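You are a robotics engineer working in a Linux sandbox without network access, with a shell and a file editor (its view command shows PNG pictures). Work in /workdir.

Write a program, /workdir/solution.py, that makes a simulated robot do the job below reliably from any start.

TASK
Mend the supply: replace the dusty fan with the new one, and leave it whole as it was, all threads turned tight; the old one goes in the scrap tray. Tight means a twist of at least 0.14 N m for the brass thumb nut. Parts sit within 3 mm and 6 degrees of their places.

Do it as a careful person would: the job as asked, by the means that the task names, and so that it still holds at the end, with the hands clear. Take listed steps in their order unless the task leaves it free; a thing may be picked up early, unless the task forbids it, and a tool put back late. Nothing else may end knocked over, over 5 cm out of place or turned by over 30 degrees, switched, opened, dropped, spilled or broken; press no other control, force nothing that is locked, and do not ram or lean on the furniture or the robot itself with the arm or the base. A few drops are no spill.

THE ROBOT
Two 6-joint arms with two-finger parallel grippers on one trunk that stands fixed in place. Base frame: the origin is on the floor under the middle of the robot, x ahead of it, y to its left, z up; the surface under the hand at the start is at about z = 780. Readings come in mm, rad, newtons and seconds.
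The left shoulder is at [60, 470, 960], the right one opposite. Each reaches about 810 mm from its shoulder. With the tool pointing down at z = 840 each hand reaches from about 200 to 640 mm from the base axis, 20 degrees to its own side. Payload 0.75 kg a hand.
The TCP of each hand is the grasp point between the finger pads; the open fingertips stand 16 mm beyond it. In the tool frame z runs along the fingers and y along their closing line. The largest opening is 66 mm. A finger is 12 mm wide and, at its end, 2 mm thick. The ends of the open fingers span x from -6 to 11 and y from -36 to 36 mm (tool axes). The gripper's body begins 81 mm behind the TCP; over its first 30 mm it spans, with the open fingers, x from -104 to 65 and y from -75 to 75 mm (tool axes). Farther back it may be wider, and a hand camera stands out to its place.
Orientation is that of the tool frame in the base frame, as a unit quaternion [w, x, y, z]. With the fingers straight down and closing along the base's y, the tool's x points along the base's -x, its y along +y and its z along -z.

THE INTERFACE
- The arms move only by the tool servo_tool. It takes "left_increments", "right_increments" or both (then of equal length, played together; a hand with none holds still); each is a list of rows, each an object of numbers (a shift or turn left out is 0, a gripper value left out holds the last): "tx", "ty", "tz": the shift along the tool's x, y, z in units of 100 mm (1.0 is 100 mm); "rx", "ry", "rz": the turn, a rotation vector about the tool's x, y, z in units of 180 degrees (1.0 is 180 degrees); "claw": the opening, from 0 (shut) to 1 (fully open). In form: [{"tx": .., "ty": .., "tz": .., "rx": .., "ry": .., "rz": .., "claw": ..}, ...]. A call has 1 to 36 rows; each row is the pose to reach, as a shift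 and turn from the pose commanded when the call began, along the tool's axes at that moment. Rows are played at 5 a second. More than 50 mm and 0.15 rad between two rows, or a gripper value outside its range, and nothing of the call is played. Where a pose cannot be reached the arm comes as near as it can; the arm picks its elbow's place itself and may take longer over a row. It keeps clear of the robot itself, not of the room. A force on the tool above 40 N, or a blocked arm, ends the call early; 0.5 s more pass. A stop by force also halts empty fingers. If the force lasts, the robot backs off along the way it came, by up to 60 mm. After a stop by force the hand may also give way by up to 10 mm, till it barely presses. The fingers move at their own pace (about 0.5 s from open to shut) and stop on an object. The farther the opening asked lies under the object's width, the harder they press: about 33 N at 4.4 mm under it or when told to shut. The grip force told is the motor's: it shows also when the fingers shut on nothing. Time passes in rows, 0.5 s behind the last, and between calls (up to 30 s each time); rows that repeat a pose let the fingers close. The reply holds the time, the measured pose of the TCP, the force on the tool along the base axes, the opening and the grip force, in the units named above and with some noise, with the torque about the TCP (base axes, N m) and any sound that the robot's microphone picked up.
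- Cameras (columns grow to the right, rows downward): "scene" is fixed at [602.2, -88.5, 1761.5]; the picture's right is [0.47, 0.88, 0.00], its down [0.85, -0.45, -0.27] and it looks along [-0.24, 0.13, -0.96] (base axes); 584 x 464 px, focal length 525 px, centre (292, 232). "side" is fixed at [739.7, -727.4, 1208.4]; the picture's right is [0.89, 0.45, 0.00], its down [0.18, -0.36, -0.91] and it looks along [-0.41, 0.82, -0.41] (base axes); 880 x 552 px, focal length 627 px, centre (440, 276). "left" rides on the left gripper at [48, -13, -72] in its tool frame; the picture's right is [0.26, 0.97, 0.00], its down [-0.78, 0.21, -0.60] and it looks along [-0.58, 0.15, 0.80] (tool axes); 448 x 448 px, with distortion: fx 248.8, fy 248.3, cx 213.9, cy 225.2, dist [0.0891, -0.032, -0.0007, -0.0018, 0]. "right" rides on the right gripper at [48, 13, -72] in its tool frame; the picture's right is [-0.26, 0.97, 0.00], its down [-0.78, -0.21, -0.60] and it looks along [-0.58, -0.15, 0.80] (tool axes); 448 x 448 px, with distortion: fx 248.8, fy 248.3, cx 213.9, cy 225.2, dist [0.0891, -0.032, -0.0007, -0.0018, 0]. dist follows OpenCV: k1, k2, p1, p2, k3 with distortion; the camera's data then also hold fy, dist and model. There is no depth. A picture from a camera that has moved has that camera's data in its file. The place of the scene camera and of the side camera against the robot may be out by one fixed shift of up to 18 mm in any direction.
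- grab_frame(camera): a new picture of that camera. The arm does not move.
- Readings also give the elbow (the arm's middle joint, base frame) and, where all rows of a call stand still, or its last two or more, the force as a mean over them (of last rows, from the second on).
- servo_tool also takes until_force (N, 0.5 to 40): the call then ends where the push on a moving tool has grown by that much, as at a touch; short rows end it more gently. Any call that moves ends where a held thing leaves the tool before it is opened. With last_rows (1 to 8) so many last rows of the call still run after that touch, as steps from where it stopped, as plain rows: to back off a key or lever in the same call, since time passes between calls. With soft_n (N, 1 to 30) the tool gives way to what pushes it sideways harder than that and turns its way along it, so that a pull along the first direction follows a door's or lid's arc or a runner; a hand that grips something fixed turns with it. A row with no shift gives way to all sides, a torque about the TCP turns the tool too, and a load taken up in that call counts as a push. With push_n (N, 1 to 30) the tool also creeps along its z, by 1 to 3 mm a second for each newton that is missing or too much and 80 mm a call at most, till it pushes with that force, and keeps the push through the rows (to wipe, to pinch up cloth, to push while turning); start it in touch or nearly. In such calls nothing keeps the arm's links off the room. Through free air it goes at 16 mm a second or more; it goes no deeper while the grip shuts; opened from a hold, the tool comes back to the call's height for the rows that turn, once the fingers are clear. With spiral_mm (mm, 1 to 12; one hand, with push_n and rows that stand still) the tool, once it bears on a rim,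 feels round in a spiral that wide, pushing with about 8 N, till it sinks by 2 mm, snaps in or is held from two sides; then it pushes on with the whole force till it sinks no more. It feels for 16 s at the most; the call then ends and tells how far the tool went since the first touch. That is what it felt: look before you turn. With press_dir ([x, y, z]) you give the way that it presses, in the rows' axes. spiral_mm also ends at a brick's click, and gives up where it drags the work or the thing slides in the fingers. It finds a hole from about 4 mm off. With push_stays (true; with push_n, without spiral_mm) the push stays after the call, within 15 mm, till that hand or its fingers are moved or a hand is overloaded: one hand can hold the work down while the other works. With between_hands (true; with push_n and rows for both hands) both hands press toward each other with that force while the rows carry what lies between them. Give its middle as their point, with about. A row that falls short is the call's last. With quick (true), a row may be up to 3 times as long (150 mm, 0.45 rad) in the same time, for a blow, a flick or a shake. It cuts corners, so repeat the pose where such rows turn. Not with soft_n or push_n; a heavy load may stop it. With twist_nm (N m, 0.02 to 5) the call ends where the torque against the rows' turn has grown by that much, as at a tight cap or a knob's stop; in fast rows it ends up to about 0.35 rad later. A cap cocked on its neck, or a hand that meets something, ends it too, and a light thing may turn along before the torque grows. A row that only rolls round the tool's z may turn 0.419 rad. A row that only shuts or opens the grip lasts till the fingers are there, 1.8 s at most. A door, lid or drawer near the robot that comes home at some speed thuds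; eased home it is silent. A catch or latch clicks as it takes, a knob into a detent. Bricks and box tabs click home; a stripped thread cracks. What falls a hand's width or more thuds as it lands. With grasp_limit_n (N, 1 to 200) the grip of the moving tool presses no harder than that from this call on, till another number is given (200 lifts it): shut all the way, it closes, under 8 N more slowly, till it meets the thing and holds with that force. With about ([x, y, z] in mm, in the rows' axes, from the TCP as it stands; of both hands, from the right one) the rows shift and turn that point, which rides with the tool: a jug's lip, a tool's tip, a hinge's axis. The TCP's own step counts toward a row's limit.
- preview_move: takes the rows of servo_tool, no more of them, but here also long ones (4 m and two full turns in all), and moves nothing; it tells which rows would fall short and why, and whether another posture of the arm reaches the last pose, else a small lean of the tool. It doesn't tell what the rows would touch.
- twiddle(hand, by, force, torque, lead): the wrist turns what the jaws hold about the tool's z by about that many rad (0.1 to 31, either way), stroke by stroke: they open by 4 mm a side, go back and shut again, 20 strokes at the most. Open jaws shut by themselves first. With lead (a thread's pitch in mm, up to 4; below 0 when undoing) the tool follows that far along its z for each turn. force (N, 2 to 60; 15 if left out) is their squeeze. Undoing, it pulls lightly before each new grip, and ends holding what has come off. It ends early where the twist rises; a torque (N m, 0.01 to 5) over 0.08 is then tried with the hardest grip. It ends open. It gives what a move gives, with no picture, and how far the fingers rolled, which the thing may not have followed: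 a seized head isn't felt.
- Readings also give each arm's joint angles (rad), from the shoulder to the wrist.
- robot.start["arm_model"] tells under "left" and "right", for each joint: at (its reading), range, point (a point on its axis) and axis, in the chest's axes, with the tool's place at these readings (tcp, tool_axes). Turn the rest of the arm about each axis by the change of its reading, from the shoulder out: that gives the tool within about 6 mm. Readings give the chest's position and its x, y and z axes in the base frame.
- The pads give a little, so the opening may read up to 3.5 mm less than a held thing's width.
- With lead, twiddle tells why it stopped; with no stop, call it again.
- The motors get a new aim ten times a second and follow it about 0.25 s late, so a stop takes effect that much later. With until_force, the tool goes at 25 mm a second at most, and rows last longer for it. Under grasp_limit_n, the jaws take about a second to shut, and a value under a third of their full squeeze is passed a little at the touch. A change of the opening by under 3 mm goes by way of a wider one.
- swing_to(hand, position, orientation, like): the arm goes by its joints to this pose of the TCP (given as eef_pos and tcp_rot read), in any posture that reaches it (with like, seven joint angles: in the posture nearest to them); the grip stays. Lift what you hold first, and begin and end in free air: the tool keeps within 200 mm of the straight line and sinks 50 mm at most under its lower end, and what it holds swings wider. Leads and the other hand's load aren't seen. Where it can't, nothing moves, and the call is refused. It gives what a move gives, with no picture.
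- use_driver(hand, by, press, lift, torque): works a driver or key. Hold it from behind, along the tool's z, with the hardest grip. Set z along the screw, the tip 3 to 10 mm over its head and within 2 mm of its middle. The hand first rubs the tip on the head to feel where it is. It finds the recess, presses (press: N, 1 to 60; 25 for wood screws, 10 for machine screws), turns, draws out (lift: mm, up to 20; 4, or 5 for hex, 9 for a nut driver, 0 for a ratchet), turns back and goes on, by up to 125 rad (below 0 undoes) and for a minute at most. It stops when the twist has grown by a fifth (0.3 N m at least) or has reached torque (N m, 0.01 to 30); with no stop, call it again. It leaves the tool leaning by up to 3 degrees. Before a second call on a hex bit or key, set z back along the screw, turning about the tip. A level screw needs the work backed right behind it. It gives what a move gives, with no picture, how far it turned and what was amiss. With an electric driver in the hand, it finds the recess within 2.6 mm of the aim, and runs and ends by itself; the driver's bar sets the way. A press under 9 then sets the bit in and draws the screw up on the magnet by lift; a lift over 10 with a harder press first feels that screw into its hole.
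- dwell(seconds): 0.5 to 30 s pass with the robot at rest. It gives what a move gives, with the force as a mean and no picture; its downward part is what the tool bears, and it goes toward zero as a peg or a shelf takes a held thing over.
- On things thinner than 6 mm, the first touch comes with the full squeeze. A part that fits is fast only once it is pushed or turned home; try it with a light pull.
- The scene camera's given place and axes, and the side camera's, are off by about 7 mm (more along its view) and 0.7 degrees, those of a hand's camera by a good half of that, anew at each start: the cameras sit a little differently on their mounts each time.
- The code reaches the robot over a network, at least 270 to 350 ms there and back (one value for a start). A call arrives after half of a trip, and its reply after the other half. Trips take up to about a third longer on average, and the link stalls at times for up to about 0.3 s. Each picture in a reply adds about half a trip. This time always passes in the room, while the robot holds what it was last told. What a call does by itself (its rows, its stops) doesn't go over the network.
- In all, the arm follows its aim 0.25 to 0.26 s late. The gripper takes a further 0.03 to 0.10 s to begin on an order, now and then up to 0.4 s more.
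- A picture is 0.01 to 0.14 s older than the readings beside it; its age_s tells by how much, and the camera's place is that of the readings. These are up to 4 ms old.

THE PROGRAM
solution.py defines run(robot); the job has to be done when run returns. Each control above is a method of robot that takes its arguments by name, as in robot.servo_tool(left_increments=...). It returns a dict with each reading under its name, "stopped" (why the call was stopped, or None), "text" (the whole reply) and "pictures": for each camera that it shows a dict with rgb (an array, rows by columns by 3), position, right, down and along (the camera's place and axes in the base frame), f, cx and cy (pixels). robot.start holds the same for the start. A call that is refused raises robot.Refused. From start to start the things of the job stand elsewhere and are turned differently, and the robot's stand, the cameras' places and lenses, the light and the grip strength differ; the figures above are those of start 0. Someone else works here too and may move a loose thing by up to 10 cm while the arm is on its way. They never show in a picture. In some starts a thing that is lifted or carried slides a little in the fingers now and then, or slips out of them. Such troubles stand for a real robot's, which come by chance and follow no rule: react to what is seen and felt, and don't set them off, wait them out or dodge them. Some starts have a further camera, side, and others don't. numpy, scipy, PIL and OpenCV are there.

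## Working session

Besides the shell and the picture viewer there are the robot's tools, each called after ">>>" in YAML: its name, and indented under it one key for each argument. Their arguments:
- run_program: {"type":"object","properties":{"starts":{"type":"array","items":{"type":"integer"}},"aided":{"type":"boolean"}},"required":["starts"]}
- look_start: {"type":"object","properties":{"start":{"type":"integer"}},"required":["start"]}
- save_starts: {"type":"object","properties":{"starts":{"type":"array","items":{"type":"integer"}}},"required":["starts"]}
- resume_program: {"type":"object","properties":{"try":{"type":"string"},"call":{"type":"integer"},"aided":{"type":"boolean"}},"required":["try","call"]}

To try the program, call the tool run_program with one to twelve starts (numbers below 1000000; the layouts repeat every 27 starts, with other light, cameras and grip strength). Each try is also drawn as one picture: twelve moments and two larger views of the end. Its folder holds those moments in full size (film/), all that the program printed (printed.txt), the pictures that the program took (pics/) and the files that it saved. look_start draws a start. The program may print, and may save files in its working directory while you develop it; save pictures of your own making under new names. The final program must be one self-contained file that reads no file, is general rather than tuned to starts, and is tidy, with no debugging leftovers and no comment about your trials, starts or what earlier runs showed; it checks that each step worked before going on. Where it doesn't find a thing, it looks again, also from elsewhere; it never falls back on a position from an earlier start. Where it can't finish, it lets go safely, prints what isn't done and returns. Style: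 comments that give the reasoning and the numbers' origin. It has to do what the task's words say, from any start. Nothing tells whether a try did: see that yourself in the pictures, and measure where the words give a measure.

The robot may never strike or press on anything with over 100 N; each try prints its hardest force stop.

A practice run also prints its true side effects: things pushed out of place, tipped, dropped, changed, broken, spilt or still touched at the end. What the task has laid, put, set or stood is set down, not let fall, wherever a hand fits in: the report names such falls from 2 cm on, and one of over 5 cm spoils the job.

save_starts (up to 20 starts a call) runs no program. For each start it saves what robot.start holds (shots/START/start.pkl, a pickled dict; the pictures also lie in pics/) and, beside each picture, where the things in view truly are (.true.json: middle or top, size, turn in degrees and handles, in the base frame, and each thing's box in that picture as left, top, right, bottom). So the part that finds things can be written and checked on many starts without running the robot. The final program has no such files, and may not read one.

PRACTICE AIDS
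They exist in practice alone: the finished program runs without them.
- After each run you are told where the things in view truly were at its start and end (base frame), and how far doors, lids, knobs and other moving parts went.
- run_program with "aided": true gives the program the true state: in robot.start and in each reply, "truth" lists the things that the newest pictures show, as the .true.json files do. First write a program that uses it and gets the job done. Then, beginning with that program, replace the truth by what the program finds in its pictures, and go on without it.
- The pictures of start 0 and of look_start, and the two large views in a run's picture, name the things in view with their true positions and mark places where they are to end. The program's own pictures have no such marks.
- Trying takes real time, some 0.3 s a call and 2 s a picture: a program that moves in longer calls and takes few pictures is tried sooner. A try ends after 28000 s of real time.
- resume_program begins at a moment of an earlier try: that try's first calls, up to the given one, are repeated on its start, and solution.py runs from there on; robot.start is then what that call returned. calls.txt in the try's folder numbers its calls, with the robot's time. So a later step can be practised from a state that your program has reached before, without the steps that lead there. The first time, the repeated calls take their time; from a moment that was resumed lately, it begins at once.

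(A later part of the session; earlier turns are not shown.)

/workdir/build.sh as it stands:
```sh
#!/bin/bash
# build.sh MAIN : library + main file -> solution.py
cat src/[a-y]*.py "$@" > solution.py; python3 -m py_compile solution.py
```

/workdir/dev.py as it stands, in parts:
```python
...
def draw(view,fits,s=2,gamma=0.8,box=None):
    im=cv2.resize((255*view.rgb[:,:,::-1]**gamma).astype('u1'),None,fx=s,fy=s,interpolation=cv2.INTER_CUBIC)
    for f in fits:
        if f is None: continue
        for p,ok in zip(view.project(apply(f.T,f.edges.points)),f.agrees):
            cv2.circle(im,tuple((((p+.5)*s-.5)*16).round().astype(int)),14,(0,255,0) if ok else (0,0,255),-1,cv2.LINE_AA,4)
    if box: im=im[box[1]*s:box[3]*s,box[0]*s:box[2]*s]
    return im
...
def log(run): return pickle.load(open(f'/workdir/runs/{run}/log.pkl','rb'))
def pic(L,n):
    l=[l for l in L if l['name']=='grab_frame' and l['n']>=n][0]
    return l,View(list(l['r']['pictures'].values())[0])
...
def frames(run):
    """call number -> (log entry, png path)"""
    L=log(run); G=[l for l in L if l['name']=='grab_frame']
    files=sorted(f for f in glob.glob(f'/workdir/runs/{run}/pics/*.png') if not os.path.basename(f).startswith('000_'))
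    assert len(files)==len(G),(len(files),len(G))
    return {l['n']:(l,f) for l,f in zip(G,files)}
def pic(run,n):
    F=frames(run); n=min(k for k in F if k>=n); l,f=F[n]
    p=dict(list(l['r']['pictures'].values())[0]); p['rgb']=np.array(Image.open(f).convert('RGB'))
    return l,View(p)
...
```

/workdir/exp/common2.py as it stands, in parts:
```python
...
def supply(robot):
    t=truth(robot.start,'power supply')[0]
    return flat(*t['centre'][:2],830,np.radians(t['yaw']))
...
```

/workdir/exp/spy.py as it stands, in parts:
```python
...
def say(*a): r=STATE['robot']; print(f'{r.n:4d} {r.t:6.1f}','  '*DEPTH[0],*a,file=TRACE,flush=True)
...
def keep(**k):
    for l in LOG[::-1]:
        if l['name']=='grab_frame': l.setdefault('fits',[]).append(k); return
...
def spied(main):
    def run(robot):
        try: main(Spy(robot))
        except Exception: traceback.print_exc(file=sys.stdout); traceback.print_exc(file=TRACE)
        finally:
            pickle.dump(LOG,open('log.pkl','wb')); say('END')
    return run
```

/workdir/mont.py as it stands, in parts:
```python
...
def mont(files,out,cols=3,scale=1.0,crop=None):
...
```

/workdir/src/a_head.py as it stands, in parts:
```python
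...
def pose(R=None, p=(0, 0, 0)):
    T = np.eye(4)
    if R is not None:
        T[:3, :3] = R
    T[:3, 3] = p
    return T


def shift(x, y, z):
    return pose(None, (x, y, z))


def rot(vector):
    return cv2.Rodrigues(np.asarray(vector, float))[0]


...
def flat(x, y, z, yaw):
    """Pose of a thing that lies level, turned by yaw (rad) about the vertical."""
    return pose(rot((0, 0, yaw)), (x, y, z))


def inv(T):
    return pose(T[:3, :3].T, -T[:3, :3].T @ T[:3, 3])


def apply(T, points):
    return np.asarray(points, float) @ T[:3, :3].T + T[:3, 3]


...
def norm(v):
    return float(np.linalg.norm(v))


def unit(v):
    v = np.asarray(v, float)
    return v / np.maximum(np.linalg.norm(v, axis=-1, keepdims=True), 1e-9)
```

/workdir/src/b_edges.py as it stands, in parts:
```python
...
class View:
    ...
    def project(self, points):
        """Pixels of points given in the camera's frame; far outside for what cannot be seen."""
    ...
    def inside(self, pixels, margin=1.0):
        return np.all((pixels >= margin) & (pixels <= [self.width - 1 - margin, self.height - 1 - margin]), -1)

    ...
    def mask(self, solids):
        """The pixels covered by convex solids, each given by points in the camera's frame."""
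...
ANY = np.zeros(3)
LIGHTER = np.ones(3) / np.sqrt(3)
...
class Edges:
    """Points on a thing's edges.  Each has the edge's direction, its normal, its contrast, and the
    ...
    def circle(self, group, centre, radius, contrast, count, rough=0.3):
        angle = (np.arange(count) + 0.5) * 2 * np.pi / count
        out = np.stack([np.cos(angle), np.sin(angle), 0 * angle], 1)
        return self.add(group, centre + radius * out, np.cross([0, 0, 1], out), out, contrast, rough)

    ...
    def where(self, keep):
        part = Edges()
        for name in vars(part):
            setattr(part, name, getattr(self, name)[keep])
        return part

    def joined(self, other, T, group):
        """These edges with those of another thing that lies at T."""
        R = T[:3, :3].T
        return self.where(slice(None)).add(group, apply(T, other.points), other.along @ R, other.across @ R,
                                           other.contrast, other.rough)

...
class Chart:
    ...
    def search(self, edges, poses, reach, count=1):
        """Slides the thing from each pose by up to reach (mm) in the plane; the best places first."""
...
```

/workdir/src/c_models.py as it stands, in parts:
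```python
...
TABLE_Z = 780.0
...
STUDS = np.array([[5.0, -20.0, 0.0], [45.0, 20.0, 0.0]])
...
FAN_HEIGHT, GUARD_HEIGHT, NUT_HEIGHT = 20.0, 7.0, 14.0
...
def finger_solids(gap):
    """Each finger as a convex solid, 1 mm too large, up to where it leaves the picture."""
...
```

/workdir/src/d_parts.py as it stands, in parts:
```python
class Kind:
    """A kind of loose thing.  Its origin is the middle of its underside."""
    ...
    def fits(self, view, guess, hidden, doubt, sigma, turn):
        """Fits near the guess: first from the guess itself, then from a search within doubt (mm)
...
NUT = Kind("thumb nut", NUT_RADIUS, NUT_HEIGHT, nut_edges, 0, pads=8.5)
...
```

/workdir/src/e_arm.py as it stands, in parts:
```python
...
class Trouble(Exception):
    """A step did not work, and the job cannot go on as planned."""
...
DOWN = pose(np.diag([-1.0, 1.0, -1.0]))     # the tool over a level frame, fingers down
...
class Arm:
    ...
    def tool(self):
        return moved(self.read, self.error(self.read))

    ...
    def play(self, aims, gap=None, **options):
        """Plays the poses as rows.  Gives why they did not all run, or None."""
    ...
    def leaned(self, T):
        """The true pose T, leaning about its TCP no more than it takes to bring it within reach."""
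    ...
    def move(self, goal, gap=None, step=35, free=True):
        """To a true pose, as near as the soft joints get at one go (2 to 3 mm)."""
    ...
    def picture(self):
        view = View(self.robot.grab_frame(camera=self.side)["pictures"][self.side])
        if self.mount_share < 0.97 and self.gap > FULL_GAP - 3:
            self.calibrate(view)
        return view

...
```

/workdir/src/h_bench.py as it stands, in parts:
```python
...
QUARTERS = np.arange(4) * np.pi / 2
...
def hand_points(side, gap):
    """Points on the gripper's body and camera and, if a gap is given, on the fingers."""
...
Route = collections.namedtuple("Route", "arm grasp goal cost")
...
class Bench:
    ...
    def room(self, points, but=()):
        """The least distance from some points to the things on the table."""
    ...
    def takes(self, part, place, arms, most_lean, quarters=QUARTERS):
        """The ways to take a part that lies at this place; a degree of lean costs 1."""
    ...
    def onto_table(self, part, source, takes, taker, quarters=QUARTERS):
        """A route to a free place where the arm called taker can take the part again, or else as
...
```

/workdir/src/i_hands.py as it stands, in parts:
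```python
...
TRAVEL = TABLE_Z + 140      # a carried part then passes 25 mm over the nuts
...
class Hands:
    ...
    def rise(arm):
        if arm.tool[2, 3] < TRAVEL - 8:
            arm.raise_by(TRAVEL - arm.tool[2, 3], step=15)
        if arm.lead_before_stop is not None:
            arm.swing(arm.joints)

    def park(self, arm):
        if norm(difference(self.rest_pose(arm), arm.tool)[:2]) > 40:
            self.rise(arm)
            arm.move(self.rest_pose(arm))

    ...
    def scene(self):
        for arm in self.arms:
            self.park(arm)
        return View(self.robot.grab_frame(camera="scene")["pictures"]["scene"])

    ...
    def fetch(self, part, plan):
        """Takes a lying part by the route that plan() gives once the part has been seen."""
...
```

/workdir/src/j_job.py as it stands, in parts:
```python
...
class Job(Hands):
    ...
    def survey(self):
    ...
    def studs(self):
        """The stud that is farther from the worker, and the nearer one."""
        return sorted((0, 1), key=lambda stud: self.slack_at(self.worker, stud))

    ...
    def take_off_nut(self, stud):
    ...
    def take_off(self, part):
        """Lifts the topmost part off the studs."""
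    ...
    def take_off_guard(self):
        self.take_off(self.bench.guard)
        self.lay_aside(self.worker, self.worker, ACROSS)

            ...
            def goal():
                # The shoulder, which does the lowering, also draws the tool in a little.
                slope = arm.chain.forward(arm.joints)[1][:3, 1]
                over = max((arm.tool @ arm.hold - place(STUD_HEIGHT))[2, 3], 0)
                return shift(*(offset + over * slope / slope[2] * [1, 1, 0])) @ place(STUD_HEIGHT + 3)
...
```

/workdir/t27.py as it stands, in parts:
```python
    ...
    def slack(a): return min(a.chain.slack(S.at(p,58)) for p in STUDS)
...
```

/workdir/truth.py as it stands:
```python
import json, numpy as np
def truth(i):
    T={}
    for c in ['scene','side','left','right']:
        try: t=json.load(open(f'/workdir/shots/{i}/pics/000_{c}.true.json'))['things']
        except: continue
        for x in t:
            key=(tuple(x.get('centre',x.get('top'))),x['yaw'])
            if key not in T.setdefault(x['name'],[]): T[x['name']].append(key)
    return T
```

View /workdir/v/m.png

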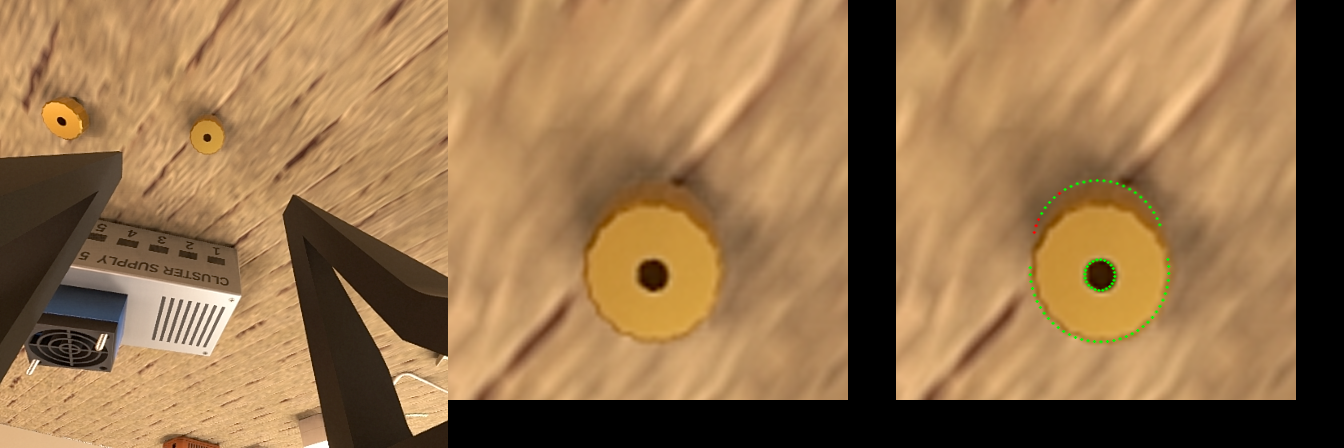

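```bash
cd /workdir && cat > t75.py <<'E'
from dev import *
import dev
from multiprocessing import Pool
def both(eye):
    e=Edges().circle("outline",(0,0,NUT_HEIGHT-0.4),9.7,ANY,64,0.45)
    if norm(eye[:2])>0.25*eye[2]:
        near,low=unit([eye[0],eye[1],0]),Edges().circle("outline",(0,0,4.0),9.7,ANY,64,0.45)
        e=e.joined(low.where(low.across@near>0.5),np.eye(4),"outline")
    return e.circle("holes",(0,0,NUT_HEIGHT),2.1,LIGHTER,24,0.4)
def top(eye):
    return Edges().circle("outline",(0,0,NUT_HEIGHT-0.4),9.7,ANY,64,0.45).circle("holes",(0,0,NUT_HEIGHT),2.1,LIGHTER,24,0.4)
V=[NUT,Kind('n',10,14,both,0),Kind('n',10,14,top,0)]
def job(c):
    run,n,f=c; v=pic(run,n)[1]; hid=v.mask([apply(f['mount'],s) for s in finger_solids(f['gap'])]); rng=np.random.default_rng(n); out=[]
    G=f['T']@shift(*rng.normal(0,2,3))
    for K in V:
        best=None
        for g in K.fits(v,G,hid,8,(30,30,4,2,2,0.01),15):
            if best is None or g.score>best.score: best=g
            if best.score>=0.8: break
        out.append(np.r_[best.score,(inv(f['T'])@best.T)[:3,3]])
    return run,n,norm(f['T'][:3,3]),f['score'],np.array(out)
if __name__=='__main__':
    C=[(d.split('/')[1],n,f) for d in sorted(glob.glob('runs/01[349]_start*')) for n,(l,_) in frames(d.split('/')[1]).items() for f in l.get('fits',[]) if f['kind']=='thumb nut']
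    R=Pool(2).map(job,C); pickle.dump(R,open('nutv.pkl','wb')); A=np.array([r[4] for r in R]); D=np.array([r[2] for r in R])
    print(len(R))
    for i in range(3):
        print(i,'score pct',np.percentile(A[:,i,0],[0,1,2,5,10,50]),'fail',(A[:,i,0]<.72).sum(),'near: dz',np.percentile(A[D<140,i,3],[0,2,50,98,100]),'far dz',np.percentile(A[D>=140,i,3],[0,2,50,98,100]))
    print('either 0/2',(np.maximum(A[:,0,0],A[:,2,0])<.72).sum(),np.percentile(np.maximum(A[:,0,0],A[:,2,0]),[0,1,2,5]))
E
time python3 t75.py
```

```text
518
0 score pct [0.32 0.75 0.79 0.83 0.88 0.98] fail 2 near: dz [-3.5  -1.12  0.01  0.82  3.7 ] far dz [-10.99  -7.4   -0.65   3.63   6.17]
1 score pct [0.36 0.81 0.83 0.86 0.89 0.96] fail 2 near: dz [-3.48 -2.4  -0.3   0.55  2.14] far dz [-7.84 -6.02 -1.46  3.76  6.17]
2 score pct [0.44 0.85 0.86 0.91 0.93 0.98] fail 2 near: dz [-5.68 -4.92 -2.7   1.05  2.5 ] far dz [-7.64 -5.7  -2.32  4.67  9.74]
either 0/2 2 [0.44 0.91 0.92 0.94]
real	0m36.570s
user	1m6.177s
sys	0m1.264s
```

```bash
cd /workdir && cat t67.py | head -30; python3 t67.py '01[349]' | head -60; for r in 013_start69 014_start86; do grep -n -B7 -A3 -m1 "left the tool" runs/$r/trace.txt | cut -d- -f2- | cut -c1-170; done
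```

```text
# slides in the jaws, and twist stats
import re,glob,numpy as np,sys
for d in sorted(glob.glob(f'runs/{sys.argv[1]}_start*')):
    prev=None; out=[]; tw=[]; step=''
    for l in open(d+'/trace.txt'):
        m=re.match(r' *(\d+) +([\d.]+) +(gripped|held) [^\[]*\[([^\]]*)\](?: axis \[([^\]]*)\])?',l)
        if m:
            h=np.fromstring(m[4],sep=' '); ax=np.fromstring(m[5],sep=' ') if m[5] else None
            if m[3]=='held' and prev is not None and (np.abs(h-prev[0]).max()>2.3 or (prev[1] is not None and np.abs(ax-prev[1]).max()>3)): out.append(f'{m[1]}:{(h-prev[0]).round(1)}'+('' if prev[1] is None else f'{(ax-prev[1]).round(0)}')+f'+{float(m[2])-t0:.0f}s')
            if m[3]=='gripped': t0=float(m[2])
            prev=(h,ax)
        m=re.search(r'twist \(.*\) True roll (\S+) gap (\S+) M \[([^\]]*)\]',l)
        if m: tw.append(f'{float(m[1]):.2f}/{np.fromstring(m[3],sep=" ")[2]:.2f}')
    print(d[5:],' '.join(out).replace('[ ','[').replace('  ',' '),'| tw',' '.join(tw))
013_start56 199:[0.9 0. 2.5]+24s 263:[0.5 0.1 6.5]+12s | tw 2.15/-0.21 0.20/-0.03 1.63/-0.11 0.32/-0.09
013_start58  | tw 1.57/-0.14 0.32/-0.06 1.83/-0.22 0.48/-0.16
013_start59  | tw 
013_start62  | tw 2.25/-0.11 0.31/-0.15 1.65/-0.17 0.35/-0.11
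013_start63  | tw 1.84/-0.15 0.24/-0.06 1.67/-0.16 0.34/-0.11
013_start65  | tw 1.74/-0.08 0.41/-0.23 2.00/-0.19 -0.03/-0.14
013_start66  | tw 1.77/-0.11 0.55/-0.08 2.02/-0.19 0.13/-0.09
013_start67  | tw 
013_start68  | tw 2.29/-0.17 0.31/-0.04 1.90/-0.16 0.50/-0.06
013_start69  | tw 
013_start70 112:[0. 0.1 2.8][-1. -0.]+15s 140:[0.2 0.1 3.1][-2. -1.]+18s | tw 1.75/-0.15 0.45/-0.18 1.74/-0.13 0.29/-0.10
013_start71 178:[0.6 -0.1 3.3][-2. 1.]+32s | tw 1.85/-0.22 -0.09/-0.06 0.64/-0.18 0.26/-0.20
014_start72  | tw 1.89/-0.10 0.22/-0.06 2.51/-0.20 -0.24/-0.12
014_start73  | tw 2.08/-0.16 0.07/-0.13 2.43/-0.17 0.22/-0.08
014_start74  | tw 1.87/-0.11 0.56/-0.14 1.43/-0.19 0.25/-0.06
014_start75  | tw 1.40/-0.16 0.18/-0.16 2.25/-0.20 0.58/-0.13
014_start76  | tw 1.74/-0.09 0.47/-0.13 -2.44/-0.10 0.08/-0.18
014_start77  | tw 1.77/-0.20 0.46/-0.06 1.80/-0.19 0.27/-0.17
014_start78  | tw 1.72/-0.09 0.22/-0.16 2.17/-0.12 0.09/-0.07
014_start79 261:[0.9 0.1 4.4]+10s | tw 1.90/-0.16 0.18/-0.15 2.25/-0.14 0.20/-0.22
014_start80 234:[0.9 0. 3.9]+27s 313:[0.5 0.1 2.5]+10s | tw 1.76/-0.16 0.22/-0.20 1.88/-0.18 0.26/-0.09
014_start82  | tw 0.98/-0.18 0.05/-0.03 -1.17/-0.16 0.25/-0.06
014_start84  | tw 2.19/-0.15 0.10/-0.04 2.03/-0.14 0.18/-0.04
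014_start86 268:[0.1 0.1 2.4]+11s | tw 1.73/-0.17 0.33/-0.07 2.14/-0.14 0.21/-0.16
019_start104  | tw 1.73/-0.15 0.21/-0.04 1.99/-0.13 0.18/-0.12
019_start105  | tw 1.91/-0.25 0.07/-0.10 1.85/-0.15 0.44/-0.07
019_start106  | tw 1.59/-0.12 0.31/-0.08 -2.38/-0.10 0.21/-0.05
019_start107  | tw 2.26/-0.11 0.35/-0.07 1.98/-0.18 0.33/-0.11
019_start108 237:[0.3 0.2 2.7]+11s 317:[-0.3 0.  2.5]+8s | tw 2.06/-0.10 0.06/-0.03 1.87/-0.21 0.15/-0.11
019_start109  | tw 2.15/-0.17 0.26/-0.15 2.11/-0.18 0.14/-0.21
019_start110 184:[0.9 0. 2.5]+32s | tw 2.01/-0.15 0.61/-0.11 1.68/-0.18 0.43/-0.08
019_start111  | tw 1.82/-0.12 0.25/-0.12 2.15/-0.14 0.11/-0.15
019_start112  | tw 1.80/-0.10 0.36/-0.08 2.19/-0.16 0.24/-0.07
019_start113  | tw 2.17/-0.16 0.59/-0.12 1.75/-0.11 0.17/-0.22
019_start114  | tw 1.91/-0.17 -0.04/-0.11 1.85/-0.19 -0.28/-0.14 -2.75/-0.17 -0.21/-0.15
019_start115  | tw 2.64/-0.18 0.25/-0.16 2.07/-0.17 0.13/-0.14
  52  111.0      move r [432. -53. 892.] miss [ 0.2  0.1 -1.9 -0.   0.1 -0.3] slack 28 lead [-39  -9]
  53  111.0      lid 0.97 tcp [45.3 20.4 60.8] tilt 1.1 at [383. -61.] -15 err [-1.  -2.1  0. ]
  53  111.0      held 0.92 1 [-0.2 -0.  20.6] axis [-1. -0.] gap 18.7
  53  111.0      on lid [45.13 19.91 40.23] rot [-0.6  0.5] [('b nut', [382.0, -80.0, 864.0], -18.0, 0), ('b nut', [433.0, -54.0, 877.0], 48.0, 2)]
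  53  111.0    lay_aside  R R
  53  111.0      set_down  R [ 508.2 -150.   780. ] 32.0
  54  113.7        move r [432. -53. 920.] miss [-0.4 -0.5 -4.1 -0.3  0.2 -0.3] slack 21 lead [-42 -12]
69:  55  116.5        !! servo_tool ['stopped in row 10 (right hand): the held thing left the tool; the commanded pose is now the measured one']
  55  116.5        xx move the thumb nut slipped out of the right hand
  55  116.5        xx set_down the thumb nut slipped out of the right hand
  55  116.5      xx lay_aside the thumb nut slipped out of the right hand
 157  312.6      lid 0.99 tcp [27.5  1.4 60. ] tilt 0.9 at [441. -44.] -112 err [ 0.1  0.2 -0.6]
 157  312.6      held 0.94 1 [ 1.1 -0.1 18.3] axis [ 0.6 -0.1] gap 48.7
 157  312.6      on lid [27.73  0.1  41.78] rot [-0.1 -0.4  0. ] [('guard', [429.0, -67.0, 875.0], -109.0, 0)]
 157  312.6  lay_aside  R R 
 157  312.6    set_down  R [ 394.4 -331.3  780. ] 66.0
 158  315.5      move r [433. -70. 920.] miss [-2.4 -0.5 -2.  -0.1  0.5 -0. ] slack 33 lead [-39 -10]
 159  319.0      move r [ 396. -332.  920.] miss [-0.8 -0.2  2.1  0.2 -0.4 -0.1] slack 207 lead [-35  -6]
203: 160  320.6      !! servo_tool ['heard: thud', 'stopped in row 3 (right hand): the held thing left the tool; the commanded pose is now the measured one']
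 160  320.6      xx move the guard slipped out of the right hand
 160  320.6      xx set_down the guard slipped out of the right hand
 160  320.6    xx lay_aside the guard slipped out of the right hand
```

```bash
cd /workdir && python3 - <<'E'
from dev import *
run='013_start69'; F=frames(run); ims=[]
for n,(l,_) in F.items():
    if n>55 and l['kw']['camera']!='scene' and len(ims)<12:
        N=[t for t in l['r']['truth'] if 'nut' in t['name'] and t['centre'][2]<800]
        if not N: continue
        v=pic(run,n)[1]; c=v.project(apply(inv(v.given),N[0]['centre'])).astype(int)
        if not v.inside(c,40): continue
        if not ims: print({k:x for k,x in N[0].items()})
        ims.append(draw(v,[],s=4,box=(c[0]-40,c[1]-40,c[0]+40,c[1]+40)))
mont.mont(ims,'v/m.png',4,1)
E
```

```text
{'name': 'brass thumb nut', 'centre': [373.0, 138.0, 790.0], 'size': [20.0, 20.0, 14.0], 'yaw': -76.0, 'tilt': 90, 'foot_top_z': [780.0, 800.0]}
```

View /workdir/v/m.png

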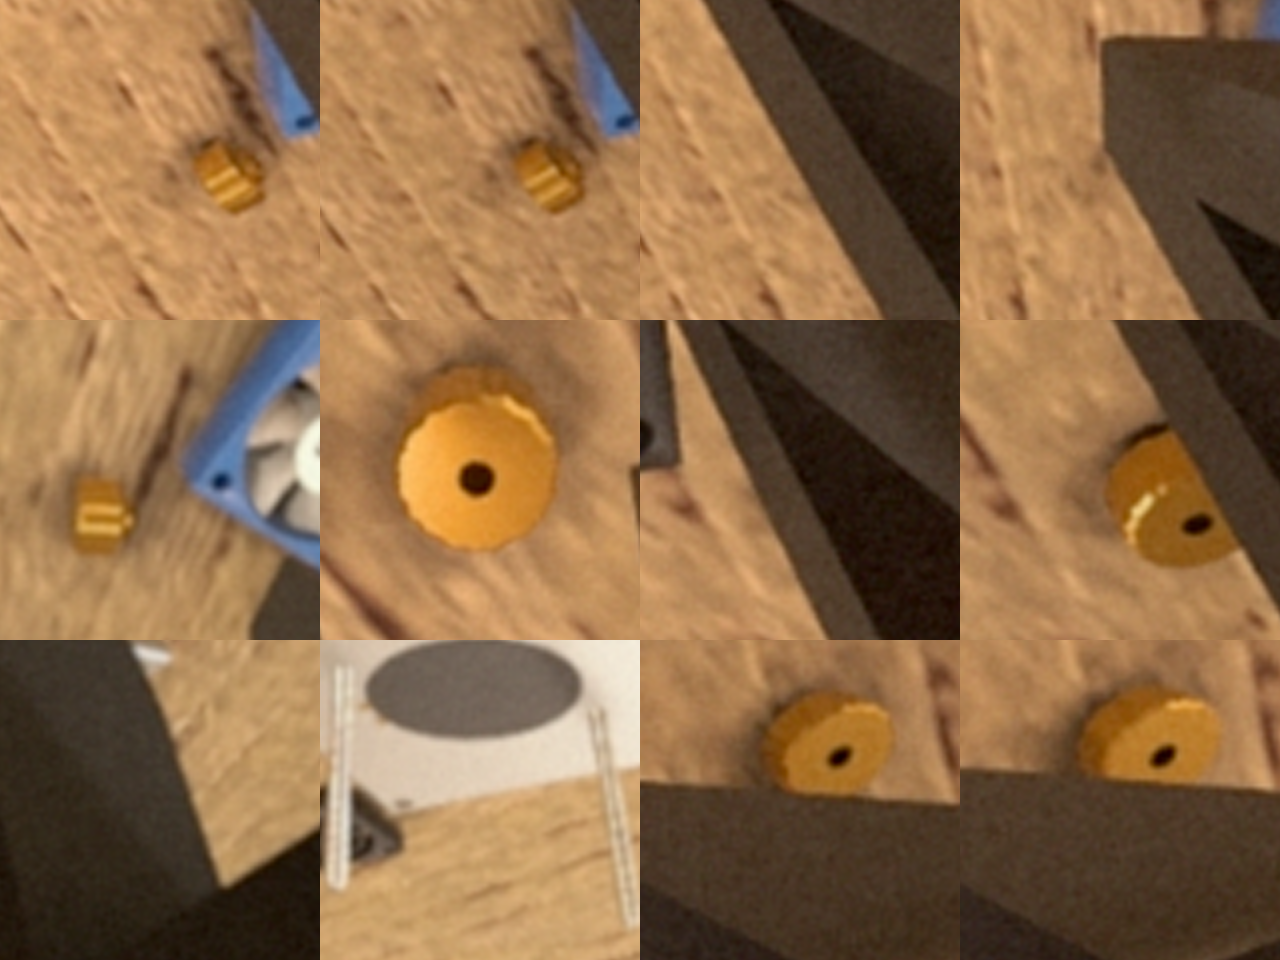

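```bash
cd /workdir
cat > exp/e12.py <<'E'
def main(robot):
    j=Job(robot); j.survey(); a=j.worker; rng=np.random.default_rng(int(abs(j.supply.place[0,3])*100))
    def nuts(): 
        T=robot.grab_frame(camera='scene')['truth']; return [t for t in T if 'nut' in t['name'] and 'centre' in t and t['centre'][2]<850]
    known=[]
    def drop(arm,taker,*k):
        part=arm.held
        route=j.bench.onto_table(part,arm.tool@arm.hold,[Route(arm,inv(arm.hold),None,0)],taker)
        j.rise(arm); goal=route.goal@route.grasp; goal[2,3]=TRAVEL; now=arm.tool
        mid=goal.copy(); mid[:3,3]=0.6*goal[:3,3]+0.4*now[:3,3]
        arm.move(goal@pose(rot((0,np.radians(rng.uniform(-25,25)),0))))
        arm.held=None; A=arm.resting; d=rng.normal(0,12,3)*[1,1,0]
        arm.play([shift(*d)@A,shift(*2*d)@A,shift(*3*d)@A],40)
        robot.dwell(seconds=3); j.scene()
        N=[t for t in nuts() if all(norm(np.array(t['centre'])-p)>3 for p in known)]
        say('DROP at',goal[:3,3].round(),[(t['centre'],t.get('tilt')) for t in N])
        if not N: return
        t=N[0]; part.place=flat(*t['centre'][:2],TABLE_Z,0)
        if t.get('tilt',0)<10 and rng.random()<0.8:
            j.fetch(part,lambda:min(j.bench.takes(part,part.place,[arm],0),key=lambda r:r.cost,default=None)); return drop(arm,taker)
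        known.append(np.array(t['centre']))
        look=max(j.arms,key=lambda a:a.chain.slack(part.place@DOWN))
        if look.chain.slack(part.place@shift(0,0,90)@DOWN)<-100: return
        for b in rng.uniform(0,1.5)+QUARTERS:
            for z in (160,85,55):
                T=part.place@flat(0,0,z,b)@DOWN
                if z>150 or j.bench.room(apply(look.leaned(T),hand_points(look.side,66)),[part]).min()>12:
                    (j.travel if z>150 else Arm.move)(*((look,T,66) if z>150 else (look,T))); look.picture()
                    keep(kind='fallen',T=inv(look.camera)@flat(*t['centre'],0),mount=look.mount,gap=look.gap,truth=t)
        j.rise(look)
    j.lay_aside=drop
    for stud in j.studs(): j.take_off_nut(stud)
    for arm in j.arms: j.park(arm)
run=spied(main)
E
./build.sh exp/spy.py exp/e12.py
```

```text
(no output)
```

>>> run_program:
  starts: [0,2,6,9,12,20,24,41]
  aided: true

```text
start 0: the program ran to its end; ended at 680 s after 355 calls; force stops 0; side effects: none; picture: runs/020_start0/film.png
truly, at the start (base frame, mm): power supply middle [368.0, -54.0, 822.0], turned -134.0 degrees; new fan middle [567.0, 233.0, 790.0], turned -159.0 degrees; fan guard middle [351.0, -72.0, 853.0], turned -134.0 degrees; brass thumb nut middle [350.0, -43.0, 864.0], turned -134.0 degrees; brass thumb nut middle [351.0, -100.0, 864.0], turned -134.0 degrees; dusty fan middle [351.0, -72.0, 840.0], turned -134.0 degrees; scrap top [492.0, -252.0, 784.0], turned -71.0 degrees; scrap tray middle [492.0, -252.0, 794.0], turned -71.0 degrees
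truly, at the end (base frame, mm): power supply middle [368.0, -54.0, 822.0], turned -134.0 degrees; new fan middle [567.0, 233.0, 790.0], turned -159.0 degrees; fan guard middle [351.0, -72.0, 853.0], turned -134.0 degrees; brass thumb nut middle [301.0, -184.0, 787.0], turned -27.0 degrees; brass thumb nut middle [312.0, -255.0, 790.0], turned 94.0 degrees; dusty fan middle [351.0, -72.0, 840.0], turned -134.0 degrees; scrap top [492.0, -252.0, 784.0], turned -71.0 degrees; scrap tray middle [492.0, -252.0, 794.0], turned -71.0 degrees

start 2: the program ran to its end; ended at 412 s after 201 calls; force stops 0; side effects: none; picture: runs/020_start2/film.png
truly, at the start (base frame, mm): power supply middle [441.0, 145.0, 822.0], turned -108.0 degrees; new fan middle [601.0, 99.0, 790.0], turned 79.0 degrees; fan guard middle [433.0, 121.0, 853.0], turned -108.0 degrees; brass thumb nut middle [420.0, 146.0, 864.0], turned -108.0 degrees; brass thumb nut middle [446.0, 96.0, 864.0], turned -108.0 degrees; dusty fan middle [433.0, 121.0, 840.0], turned -108.0 degrees; scrap top [513.0, -25.0, 784.0], turned -89.0 degrees; scrap tray middle [513.0, -25.0, 794.0], turned -89.0 degrees
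truly, at the end (base frame, mm): power supply middle [439.0, 145.0, 822.0], turned -108.0 degrees; new fan middle [601.0, 99.0, 790.0], turned 79.0 degrees; fan guard middle [431.0, 121.0, 853.0], turned -108.0 degrees; brass thumb nut middle [366.0, 292.0, 787.0], turned -18.0 degrees; brass thumb nut middle [343.0, 197.0, 787.0], turned -41.0 degrees; dusty fan middle [431.0, 121.0, 840.0], turned -108.0 degrees; scrap top [513.0, -25.0, 784.0], turned -89.0 degrees
truly, parts that move: node 4 power button slides from 0 (shut) to 1 (open) mm: -0 at the start, -0 to -0 on the way, -0 at the end

start 6: the program ran to its end; ended at 456 s after 223 calls; force stops 0; side effects: none; picture: runs/020_start6/film.png
truly, at the start (base frame, mm): power supply middle [383.0, 95.0, 822.0], turned -71.0 degrees; new fan middle [511.0, 208.0, 790.0], turned -1.0 degrees; fan guard middle [391.0, 71.0, 853.0], turned -71.0 degrees; brass thumb nut middle [366.0, 83.0, 864.0], turned -71.0 degrees; brass thumb nut middle [417.0, 59.0, 864.0], turned -71.0 degrees; dusty fan middle [391.0, 71.0, 840.0], turned -71.0 degrees; scrap top [541.0, -140.0, 784.0], turned 26.0 degrees; scrap tray middle [541.0, -140.0, 794.0], turned 26.0 degrees
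truly, at the end (base frame, mm): power supply middle [383.0, 96.0, 822.0], turned -70.0 degrees; new fan middle [511.0, 208.0, 790.0], turned -1.0 degrees; fan guard middle [392.0, 72.0, 853.0], turned -70.0 degrees; brass thumb nut middle [404.0, 289.0, 787.0], turned 49.0 degrees; brass thumb nut middle [337.0, 261.0, 787.0], turned 33.0 degrees; dusty fan middle [392.0, 72.0, 840.0], turned -70.0 degrees; scrap top [541.0, -140.0, 784.0], turned 26.0 degrees; scrap tray middle [541.0, -140.0, 794.0], turned 26.0 degrees
truly, parts that move: node 4 power button slides from 0 (shut) to 1 (open) mm: -0 at the start, -0 to -0 on the way, -0 at the end

start 9: the program ran to its end; ended at 515 s after 258 calls; force stops 0; side effects: none; picture: runs/020_start9/film.png
truly, at the start (base frame, mm): power supply middle [422.0, 132.0, 822.0], turned -102.0 degrees; new fan middle [536.0, -27.0, 790.0], turned -114.0 degrees; fan guard middle [416.0, 107.0, 853.0], turned -102.0 degrees; brass thumb nut middle [401.0, 131.0, 864.0], turned -102.0 degrees; brass thumb nut middle [432.0, 83.0, 864.0], turned -102.0 degrees; dusty fan middle [416.0, 107.0, 840.0], turned -102.0 degrees; scrap top [405.0, -165.0, 784.0], turned -57.0 degrees; scrap tray middle [405.0, -165.0, 794.0], turned -57.0 degrees
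truly, at the end (base frame, mm): power supply middle [420.0, 131.0, 822.0], turned -103.0 degrees; new fan middle [536.0, -27.0, 790.0], turned -114.0 degrees; fan guard middle [414.0, 107.0, 853.0], turned -103.0 degrees; brass thumb nut middle [295.0, 151.0, 787.0], turned -96.0 degrees; brass thumb nut middle [303.0, 209.0, 787.0], turned -38.0 degrees; dusty fan middle [414.0, 107.0, 840.0], turned -103.0 degrees; scrap top [405.0, -165.0, 784.0], turned -57.0 degrees; scrap tray middle [405.0, -165.0, 794.0], turned -57.0 degrees

start 12: the program ran to its end; ended at 600 s after 322 calls; force stops 0; side effects: none; picture: runs/020_start12/film.png
truly, at the start (base frame, mm): power supply middle [437.0, 83.0, 822.0], turned -133.0 degrees; new fan middle [353.0, -91.0, 790.0], turned -50.0 degrees; fan guard middle [420.0, 65.0, 853.0], turned -133.0 degrees; brass thumb nut middle [419.0, 93.0, 864.0], turned -133.0 degrees; brass thumb nut middle [422.0, 36.0, 864.0], turned -133.0 degrees; dusty fan middle [420.0, 65.0, 840.0], turned -133.0 degrees; scrap top [425.0, -257.0, 784.0], turned -65.0 degrees; scrap tray middle [425.0, -257.0, 794.0], turned -65.0 degrees
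truly, at the end (base frame, mm): power supply middle [434.0, 83.0, 822.0], turned -134.0 degrees; new fan middle [353.0, -91.0, 790.0], turned -50.0 degrees; fan guard middle [417.0, 65.0, 853.0], turned -134.0 degrees; brass thumb nut middle [397.0, 249.0, 787.0], turned 174.0 degrees; brass thumb nut middle [333.0, 165.0, 787.0], turned 32.0 degrees; dusty fan middle [417.0, 65.0, 840.0], turned -134.0 degrees; scrap top [425.0, -257.0, 784.0], turned -65.0 degrees; scrap tray middle [425.0, -257.0, 794.0], turned -65.0 degrees
truly, parts that move: node 4 power button slides from 0 (shut) to 1 (open) mm: -0 at the start, -0 to -0 on the way, -0 at the end

start 20: the program ran to its end; ended at 810 s after 427 calls; force stops 0; side effects: none; picture: runs/020_start20/film.png
truly, at the start (base frame, mm): power supply middle [335.0, -3.0, 822.0], turned -122.0 degrees; new fan middle [505.0, -61.0, 790.0], turned -72.0 degrees; fan guard middle [322.0, -24.0, 853.0], turned -122.0 degrees; brass thumb nut middle [316.0, 4.0, 864.0], turned -122.0 degrees; brass thumb nut middle [328.0, -51.0, 864.0], turned -122.0 degrees; dusty fan middle [322.0, -24.0, 840.0], turned -122.0 degrees; scrap top [511.0, 58.0, 784.0], turned 177.0 degrees; scrap tray middle [511.0, 58.0, 794.0], turned 177.0 degrees
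truly, at the end (base frame, mm): power supply middle [329.0, -5.0, 822.0], turned -117.0 degrees; new fan middle [505.0, -61.0, 790.0], turned -72.0 degrees; fan guard middle [318.0, -27.0, 853.0], turned -117.0 degrees; brass thumb nut middle [288.0, -161.0, 787.0], turned -115.0 degrees; brass thumb nut middle [333.0, -187.0, 787.0], turned -67.0 degrees; dusty fan middle [318.0, -27.0, 840.0], turned -117.0 degrees; scrap top [511.0, 58.0, 784.0], turned 177.0 degrees

start 24: the program ran to its end; ended at 608 s after 318 calls; force stops 0; side effects: none; picture: runs/020_start24/film.png
truly, at the start (base frame, mm): power supply middle [459.0, -188.0, 822.0], turned -110.0 degrees; new fan middle [563.0, 1.0, 790.0], turned -47.0 degrees; fan guard middle [451.0, -211.0, 853.0], turned -110.0 degrees; brass thumb nut middle [439.0, -186.0, 864.0], turned -110.0 degrees; brass thumb nut middle [463.0, -237.0, 864.0], turned -110.0 degrees; dusty fan middle [451.0, -211.0, 840.0], turned -110.0 degrees; scrap top [616.0, -222.0, 784.0], turned 77.0 degrees
truly, at the end (base frame, mm): power supply middle [459.0, -188.0, 822.0], turned -110.0 degrees; new fan middle [563.0, 1.0, 790.0], turned -47.0 degrees; fan guard middle [450.0, -211.0, 853.0], turned -110.0 degrees; brass thumb nut middle [346.0, -136.0, 790.0], turned -99.0 degrees; brass thumb nut middle [478.0, -342.0, 787.0], turned -24.0 degrees; dusty fan middle [450.0, -211.0, 840.0], turned -110.0 degrees; scrap top [616.0, -222.0, 784.0], turned 77.0 degrees; scrap tray middle [616.0, -222.0, 794.0], turned 77.0 degrees
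truly, parts that move: test key slides from 0 (shut) to 2 (open) mm: -0 at the start, -0 to -0 on the way, -0 at the end

start 41: the program ran to its end; ended at 466 s after 238 calls; force stops 0; side effects: none; picture: runs/020_start41/film.png
truly, at the start (base frame, mm): power supply middle [421.0, -10.0, 822.0], turned -66.0 degrees; new fan middle [440.0, 197.0, 790.0], turned 109.0 degrees; fan guard middle [431.0, -33.0, 853.0], turned -66.0 degrees; brass thumb nut middle [405.0, -23.0, 864.0], turned -66.0 degrees; brass thumb nut middle [458.0, -43.0, 864.0], turned -66.0 degrees; dusty fan middle [431.0, -33.0, 840.0], turned -66.0 degrees; scrap top [390.0, -239.0, 784.0], turned -127.0 degrees; scrap tray middle [390.0, -239.0, 794.0], turned -127.0 degrees
truly, at the end (base frame, mm): power supply middle [410.0, -25.0, 822.0], turned -67.0 degrees; new fan middle [440.0, 197.0, 790.0], turned 109.0 degrees; fan guard middle [420.0, -49.0, 853.0], turned -67.0 degrees; brass thumb nut middle [332.0, -75.0, 787.0], turned -1.0 degrees; brass thumb nut middle [515.0, -151.0, 787.0], turned -29.0 degrees; dusty fan middle [420.0, -49.0, 840.0], turned -67.0 degrees; scrap top [390.0, -239.0, 784.0], turned -127.0 degrees; scrap tray middle [390.0, -239.0, 794.0], turned -127.0 degrees
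truly, parts that move: test key slides from 0 (shut) to 2 (open) mm: -0 at the start, -0 to -0 on the way, -0 at the end
Traceback (most recent call last):
  File "solution.py", line 2105, in run
    try: main(Spy(robot))
         ~~~~^^^^^^^^^^^^
  File "solution.py", line 2141, in main
    for stud in j.studs(): j.take_off_nut(stud)
                           ~~~~~~~~~~~~~~^^^^^^
  File "solution.py", line 2052, in g
    try: out=f(*a,**k)
             ~^^^^^^^^
  File "solution.py", line 1696, in take_off_nut
    return self.lay_aside(arm, arm)
           ~~~~~~~~~~~~~~^^^^^^^^^^
  File "solution.py", line 2129, in drop
    j.fetch(part,lambda:min(j.bench.takes(part,part.place,[arm],0),key=lambda r:r.cost,default=None)); return drop(arm,taker)
                                                                                                              ~~~~^^^^^^^^^^^
  File "solution.py", line 2129, in drop
    j.fetch(part,lambda:min(j.bench.takes(part,part.place,[arm],0),key=lambda r:r.cost,default=None)); return drop(arm,taker)
    ~~~~~~~^^^^^^^^^^^^^^^^^^^^^^^^^^^^^^^^^^^^^^^^^^^^^^^^^^^^^^^^^^^^^^^^^^^^^^^^^^^^^^^^^^^^^^^^^^
  File "solution.py", line 2052, in g
    try: out=f(*a,**k)
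             ~^^^^^^^^
  File "solution.py", line 1508, in fetch
    self.close_in(arm, part.kind, lambda: part.place @ G, lambda: self.see_part(arm, part))
    ~~~~~~~~~~~~~^^^^^^^^^^^^^^^^^^^^^^^^^^^^^^^^^^^^^^^^^^^^^^^^^^^^^^^^^^^^^^^^^^^^^^^^^^
  File "solution.py", line 2052, in g
    try: out=f(*a,**k)
             ~^^^^^^^^
  File "solution.py", line 1517, in close_in
    look()
    ~~~~^^
  File "solution.py", line 1508, in <lambda>
    self.close_in(arm, part.kind, lambda: part.place @ G, lambda: self.see_part(arm, part))
                                                                  ~~~~~~~~~~~~~^^^^^^^^^^^
  File "solution.py", line 2052, in g
    try: out=f(*a,**k)
             ~^^^^^^^^
  File "solution.py", line 1440, in see_part
    raise Unseen(part.kind.name)
<run_path>.Unseen: the thumb nut is not to be seen
```

```bash
cd /workdir; for d in runs/020_start*; do echo $d; grep -h DROP $d/trace.txt | sed 's/.*DROP//' | tr '\n' ';' | sed 's/\.0//g; s/\. / /g'; echo; done; grep -B6 -m1 "xx" runs/020_start41/trace.txt | cut -c1-200
```

```text
runs/020_start0
 at [ 301 -185  920.] [([303, -161, 787], 0)]; at [ 301 -185  920.] [([301, -184, 787], 0)]; at [ 331 -256  920.] [([340, -229, 787], 0)]; at [ 333 -256  920.] [([330, -256, 787], 0)]; at [ 333 -256  920.] [([338, -254, 787], 0)]; at [ 332 -256  920.] [([343, -252, 787], 0)]; at [ 332 -256  920.] [([345, -258, 787], 0)]; at [ 333 -256  920.] [([331, -254, 787], 0)]; at [ 332 -256  920.] [([341, -253, 787], 0)]; at [ 333 -256  920.] [([312, -255, 790], 90)];
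runs/020_start12
 at [334 135 920.] [([333, 165, 787], 0)]; at [404 216 920.] [([389, 235, 787], 0)]; at [384 236 920.] [([387, 231, 787], 0)]; at [385 236 920.] [([389, 248, 787], 0)]; at [394 256 920.] [([400, 253, 787], 0)]; at [405 256 920.] [([388, 252, 787], 0)]; at [385 256 920.] [([382, 254, 787], 0)]; at [384 256 920.] [([383, 253, 787], 0)]; at [385 256 920.] [([397, 249, 787], 0)];
runs/020_start2
 at [327 164 920.] [([331, 163, 787], 0)]; at [326 164 920.] [([345, 159, 787], 0)]; at [338 194 920.] [([343, 197, 787], 0)]; at [369 273 920.] [([366, 292, 787], 0)];
runs/020_start20
 at [ 306 -151  920.] [([304, -147, 787], 0)]; at [ 306 -154  920.] [([300, -157, 787], 0)]; at [ 307 -162  920.] [([303, -161, 787], 0)]; at [ 306 -162  920.] [([305, -161, 787], 0)]; at [ 307 -162  920.] [([278, -158, 787], 0)]; at [ 296 -172  920.] [([298, -165, 787], 0)]; at [ 296 -162  920.] [([295, -161, 787], 0)]; at [ 296 -162  920.] [([288, -161, 787], 0)]; at [ 367 -162  920.] [([365, -162, 787], 0)]; at [ 367 -172  920.] [([364, -172, 787], 0)]; at [ 367 -172  920.] [([356, -170, 787], 0)]; at [ 366 -172  920.] [([363, -171, 787], 0)]; at [ 366 -172  920.] [([349, -169, 787], 0)]; at [ 368 -172  920.] [([333, -187, 787], 0)];
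runs/020_start24
 at [ 360 -133  920.] [([365, -137, 787], 0)]; at [ 360 -132  920.] [([346, -136, 790], 90)]; at [ 420 -323  920.] [([420, -322, 787], 0)]; at [ 420 -322  920.] [([419, -303, 787], 0)]; at [ 420 -323  920.] [([427, -333, 787], 0)]; at [ 430 -332  920.] [([421, -334, 787], 0)]; at [ 420 -332  920.] [([438, -336, 787], 0)]; at [ 440 -332  920.] [([456, -333, 787], 0)]; at [ 460 -342  920.] [([478, -342, 787], 0)];
runs/020_start41
 at [ 507 -146  920.] [([509, -120, 787], 0)]; at [ 517 -156  920.] [([518, -156, 787], 0)]; at [ 518 -155  920.] [([515, -151, 787], 0)]; at [ 298 -125  920.] [([300, -118, 787], 0)]; at [ 297 -125  920.] [([296, -121, 787], 0)];
runs/020_start6
 at [348 245 920.] [([354, 231, 787], 0)]; at [349 255 920.] [([346, 250, 787], 0)]; at [349 265 920.] [([341, 260, 787], 0)]; at [348 265 920.] [([337, 261, 787], 0)]; at [388 325 920.] [([404, 289, 787], 180)];
runs/020_start9
 at [321 189 920.] [([313, 212, 787], 0)]; at [312 210 920.] [([303, 209, 787], 0)]; at [302 129 920.] [([298, 134, 787], 0)]; at [301 129 920.] [([302, 131, 787], 0)]; at [301 129 920.] [([300, 123, 787], 0)]; at [301 128 920.] [([295, 151, 787], 0)];
 233  457.5        part thumb nut 0.96 at [ 298.7 -121.6  780. ] -0 tcp [ -2.5   2.  133.9] err [ 0.2  0.2 -1.7] [('b nut', [296.0, -121.0, 787.0], 11.0, 0), ('b nut', [515.0, -151.0, 787.0], -29.0, 0
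 234  459.8      move r [ 299. -121.  920.] miss [-0.3 -0.1 -1.5 -0.3 -0.1  0.3] slack 148 lead [-28  -2]
 235  462.1      move r [ 299. -121.  864.] miss [ 0.9  0.1  0.3 -0.1  0.1  0. ] slack 163 lead [-28  -3]
 236  462.1      part thumb nut 0.96 at [ 298.9 -122.3  780. ] 0 tcp [ 0.7  1.8 83.8] err [ 0.2  0.2 -1.7] [('b nut', [296.0, -121.0, 787.0], 11.0, 0), ('b nut', [515.0, -151.0, 787.0], -29.0, 0)]
 236  462.1      close_in  R   
 237  464.9        move r [ 299. -121.  826.] miss [ 1.   0.6  0.1 -0.  -0.2 -0.3] slack 171 lead [-28  -3]
 238  464.9        xx see_part the thumb nut is not to be seen
```

```bash
cd /workdir && python3 - <<'E'
from dev import *
L=log('013_start69')
for l in L:
    if 54<=l['n']<=75:
        r=l['r']
        if l['name']=='grab_frame': print(l['n'],l['kw']['camera'],[(t['centre'],t.get('tilt')) for t in r['truth'] if 'nut' in t['name']])
        else: print(l['n'],l['name'],r['time_s'],r['right_eef_pos'],r['right_finger_gap'],len(l['kw'].get('right_increments',[])),[x for x in r['text'].split('\n') if 'heard' in x or 'stopped' in x])
E
```

```text
54 servo_tool 113.7 [431.9, -53.4, 916.9] 18.7 6 []
55 servo_tool 116.5 [432.4, -53.9, 918.8] 0.0 14 ['stopped in row 10 (right hand): the held thing left the tool; the commanded pose is now the measured one']
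56 servo_tool 118.0 [432.5, -54.0, 920.7] 0.0 3 []
57 servo_tool 119.5 [432.7, -54.0, 925.0] 65.9 3 []
58 servo_tool 121.5 [392.7, -61.5, 932.3] 65.9 5 []
59 right [([382.0, -80.0, 864.0], 0), ([373.0, 138.0, 790.0], 90)]
60 right [([382.0, -80.0, 864.0], 0), ([373.0, 138.0, 790.0], 90)]
61 servo_tool 124.6 [435.3, -54.5, 939.5] 65.9 5 []
62 right [([382.0, -80.0, 864.0], 0), ([373.0, 138.0, 790.0], 90)]
63 servo_tool 129.7 [433.8, -54.7, 951.3] 65.9 17 []
64 right [([382.0, -80.0, 864.0], 0), ([373.0, 138.0, 790.0], 90)]
65 servo_tool 132.5 [504.0, -55.2, 954.9] 65.9 6 []
66 right [([382.0, -80.0, 864.0], 0), ([373.0, 138.0, 790.0], 90)]
67 servo_tool 134.8 [504.2, -55.1, 952.2] 65.9 4 []
68 servo_tool 138.2 [430.9, 15.3, 942.7] 65.9 12 []
69 right [([382.0, -80.0, 864.0], 0), ([373.0, 138.0, 790.0], 90)]
70 servo_tool 140.6 [431.7, 15.8, 946.5] 65.9 4 []
71 servo_tool 143.9 [362.8, -55.2, 947.5] 65.9 12 []
72 right [([382.0, -80.0, 864.0], 0), ([373.0, 138.0, 790.0], 90)]
73 servo_tool 147.9 [361.7, -55.5, 947.6] 65.9 12 []
74 servo_tool 151.2 [432.8, -123.7, 945.4] 65.9 12 []
75 right [([382.0, -80.0, 864.0], 0), ([373.0, 138.0, 790.0], 90)]
```

```bash
cd /workdir
cat > exp/e13.py <<'E'
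def main(robot):
    j=Job(robot); j.survey(); a=j.worker; rng=np.random.default_rng(int(abs(j.supply.place[0,3])*100)); known=[]
    def drop(arm,*k):
        part=arm.held; j.rise(arm)
        b=rng.uniform(0,6.3); far=rng.choice([0,0,15,35]); A=arm.resting
        arm.move(shift(far*np.cos(b),far*np.sin(b),0)@arm.tool); A=arm.resting
        arm.held=None; arm.play([A@flat(0,0,0,.3*k*(-1 if arm.roll>0 else 1)*rng.integers(2)) for k in (1,)]*3,part.kind.opening)
        robot.dwell(seconds=3); j.scene()
        T=robot.grab_frame(camera='scene')['truth']; name=part.kind.name
        N=[t for t in T if name in t['name'] and 'centre' in t and all(norm(np.array(t['centre'])-p)>3 for p in known)]
        N=[t for t in N if not any(norm(apply(inv(j.supply.place),t['centre'])-STUDS[s]-(0,0,34))<8 for s in j.supply.nuts)]
        say('DROP',name,far,[(apply(inv(j.supply.place),t['centre']).round(),t.get('tilt')) for t in N])
        if not N: return
        t=N[0]; known.append(np.array(t['centre'])); P=flat(*t['centre'][:2],t['foot_top_z'][0],0)
        if part.kind.round and P[2,3]<790: part.place=P
        look=max(j.arms,key=lambda a:a.chain.slack(P@DOWN))
        if look.chain.slack(P@shift(0,0,90)@DOWN)<-100 or (t.get('tilt')<5 and P[2,3]<790): return
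        for b in rng.uniform(0,1.5)+QUARTERS:
            for z in (160,85,55) if P[2,3]<790 else (110,):
                T=P@flat(0,0,z,b)@DOWN
                if z>100 or j.bench.room(apply(look.leaned(T),hand_points(look.side,66)),[part]).min()>12:
                    (j.travel if z>100 else Arm.move)(*((look,T,66) if z>100 else (look,T))); look.picture()
                    keep(kind='fallen',T=inv(look.camera)@flat(*t['centre'],0),mount=look.mount,gap=look.gap,truth=t)
        j.rise(look)
        if P[2,3]>800: raise Trouble('on the supply')
    j.lay_aside=drop
    try:
        for stud in j.studs(): j.take_off_nut(stud)
        j.take_off_guard(); j.take_off(j.bench.old_fan); drop(a)
    except Trouble as e: say('TROUBLE',e)
    for arm in j.arms: j.park(arm)
run=spied(main)
E
./build.sh exp/spy.py exp/e13.py
```

```text
(no output)
```

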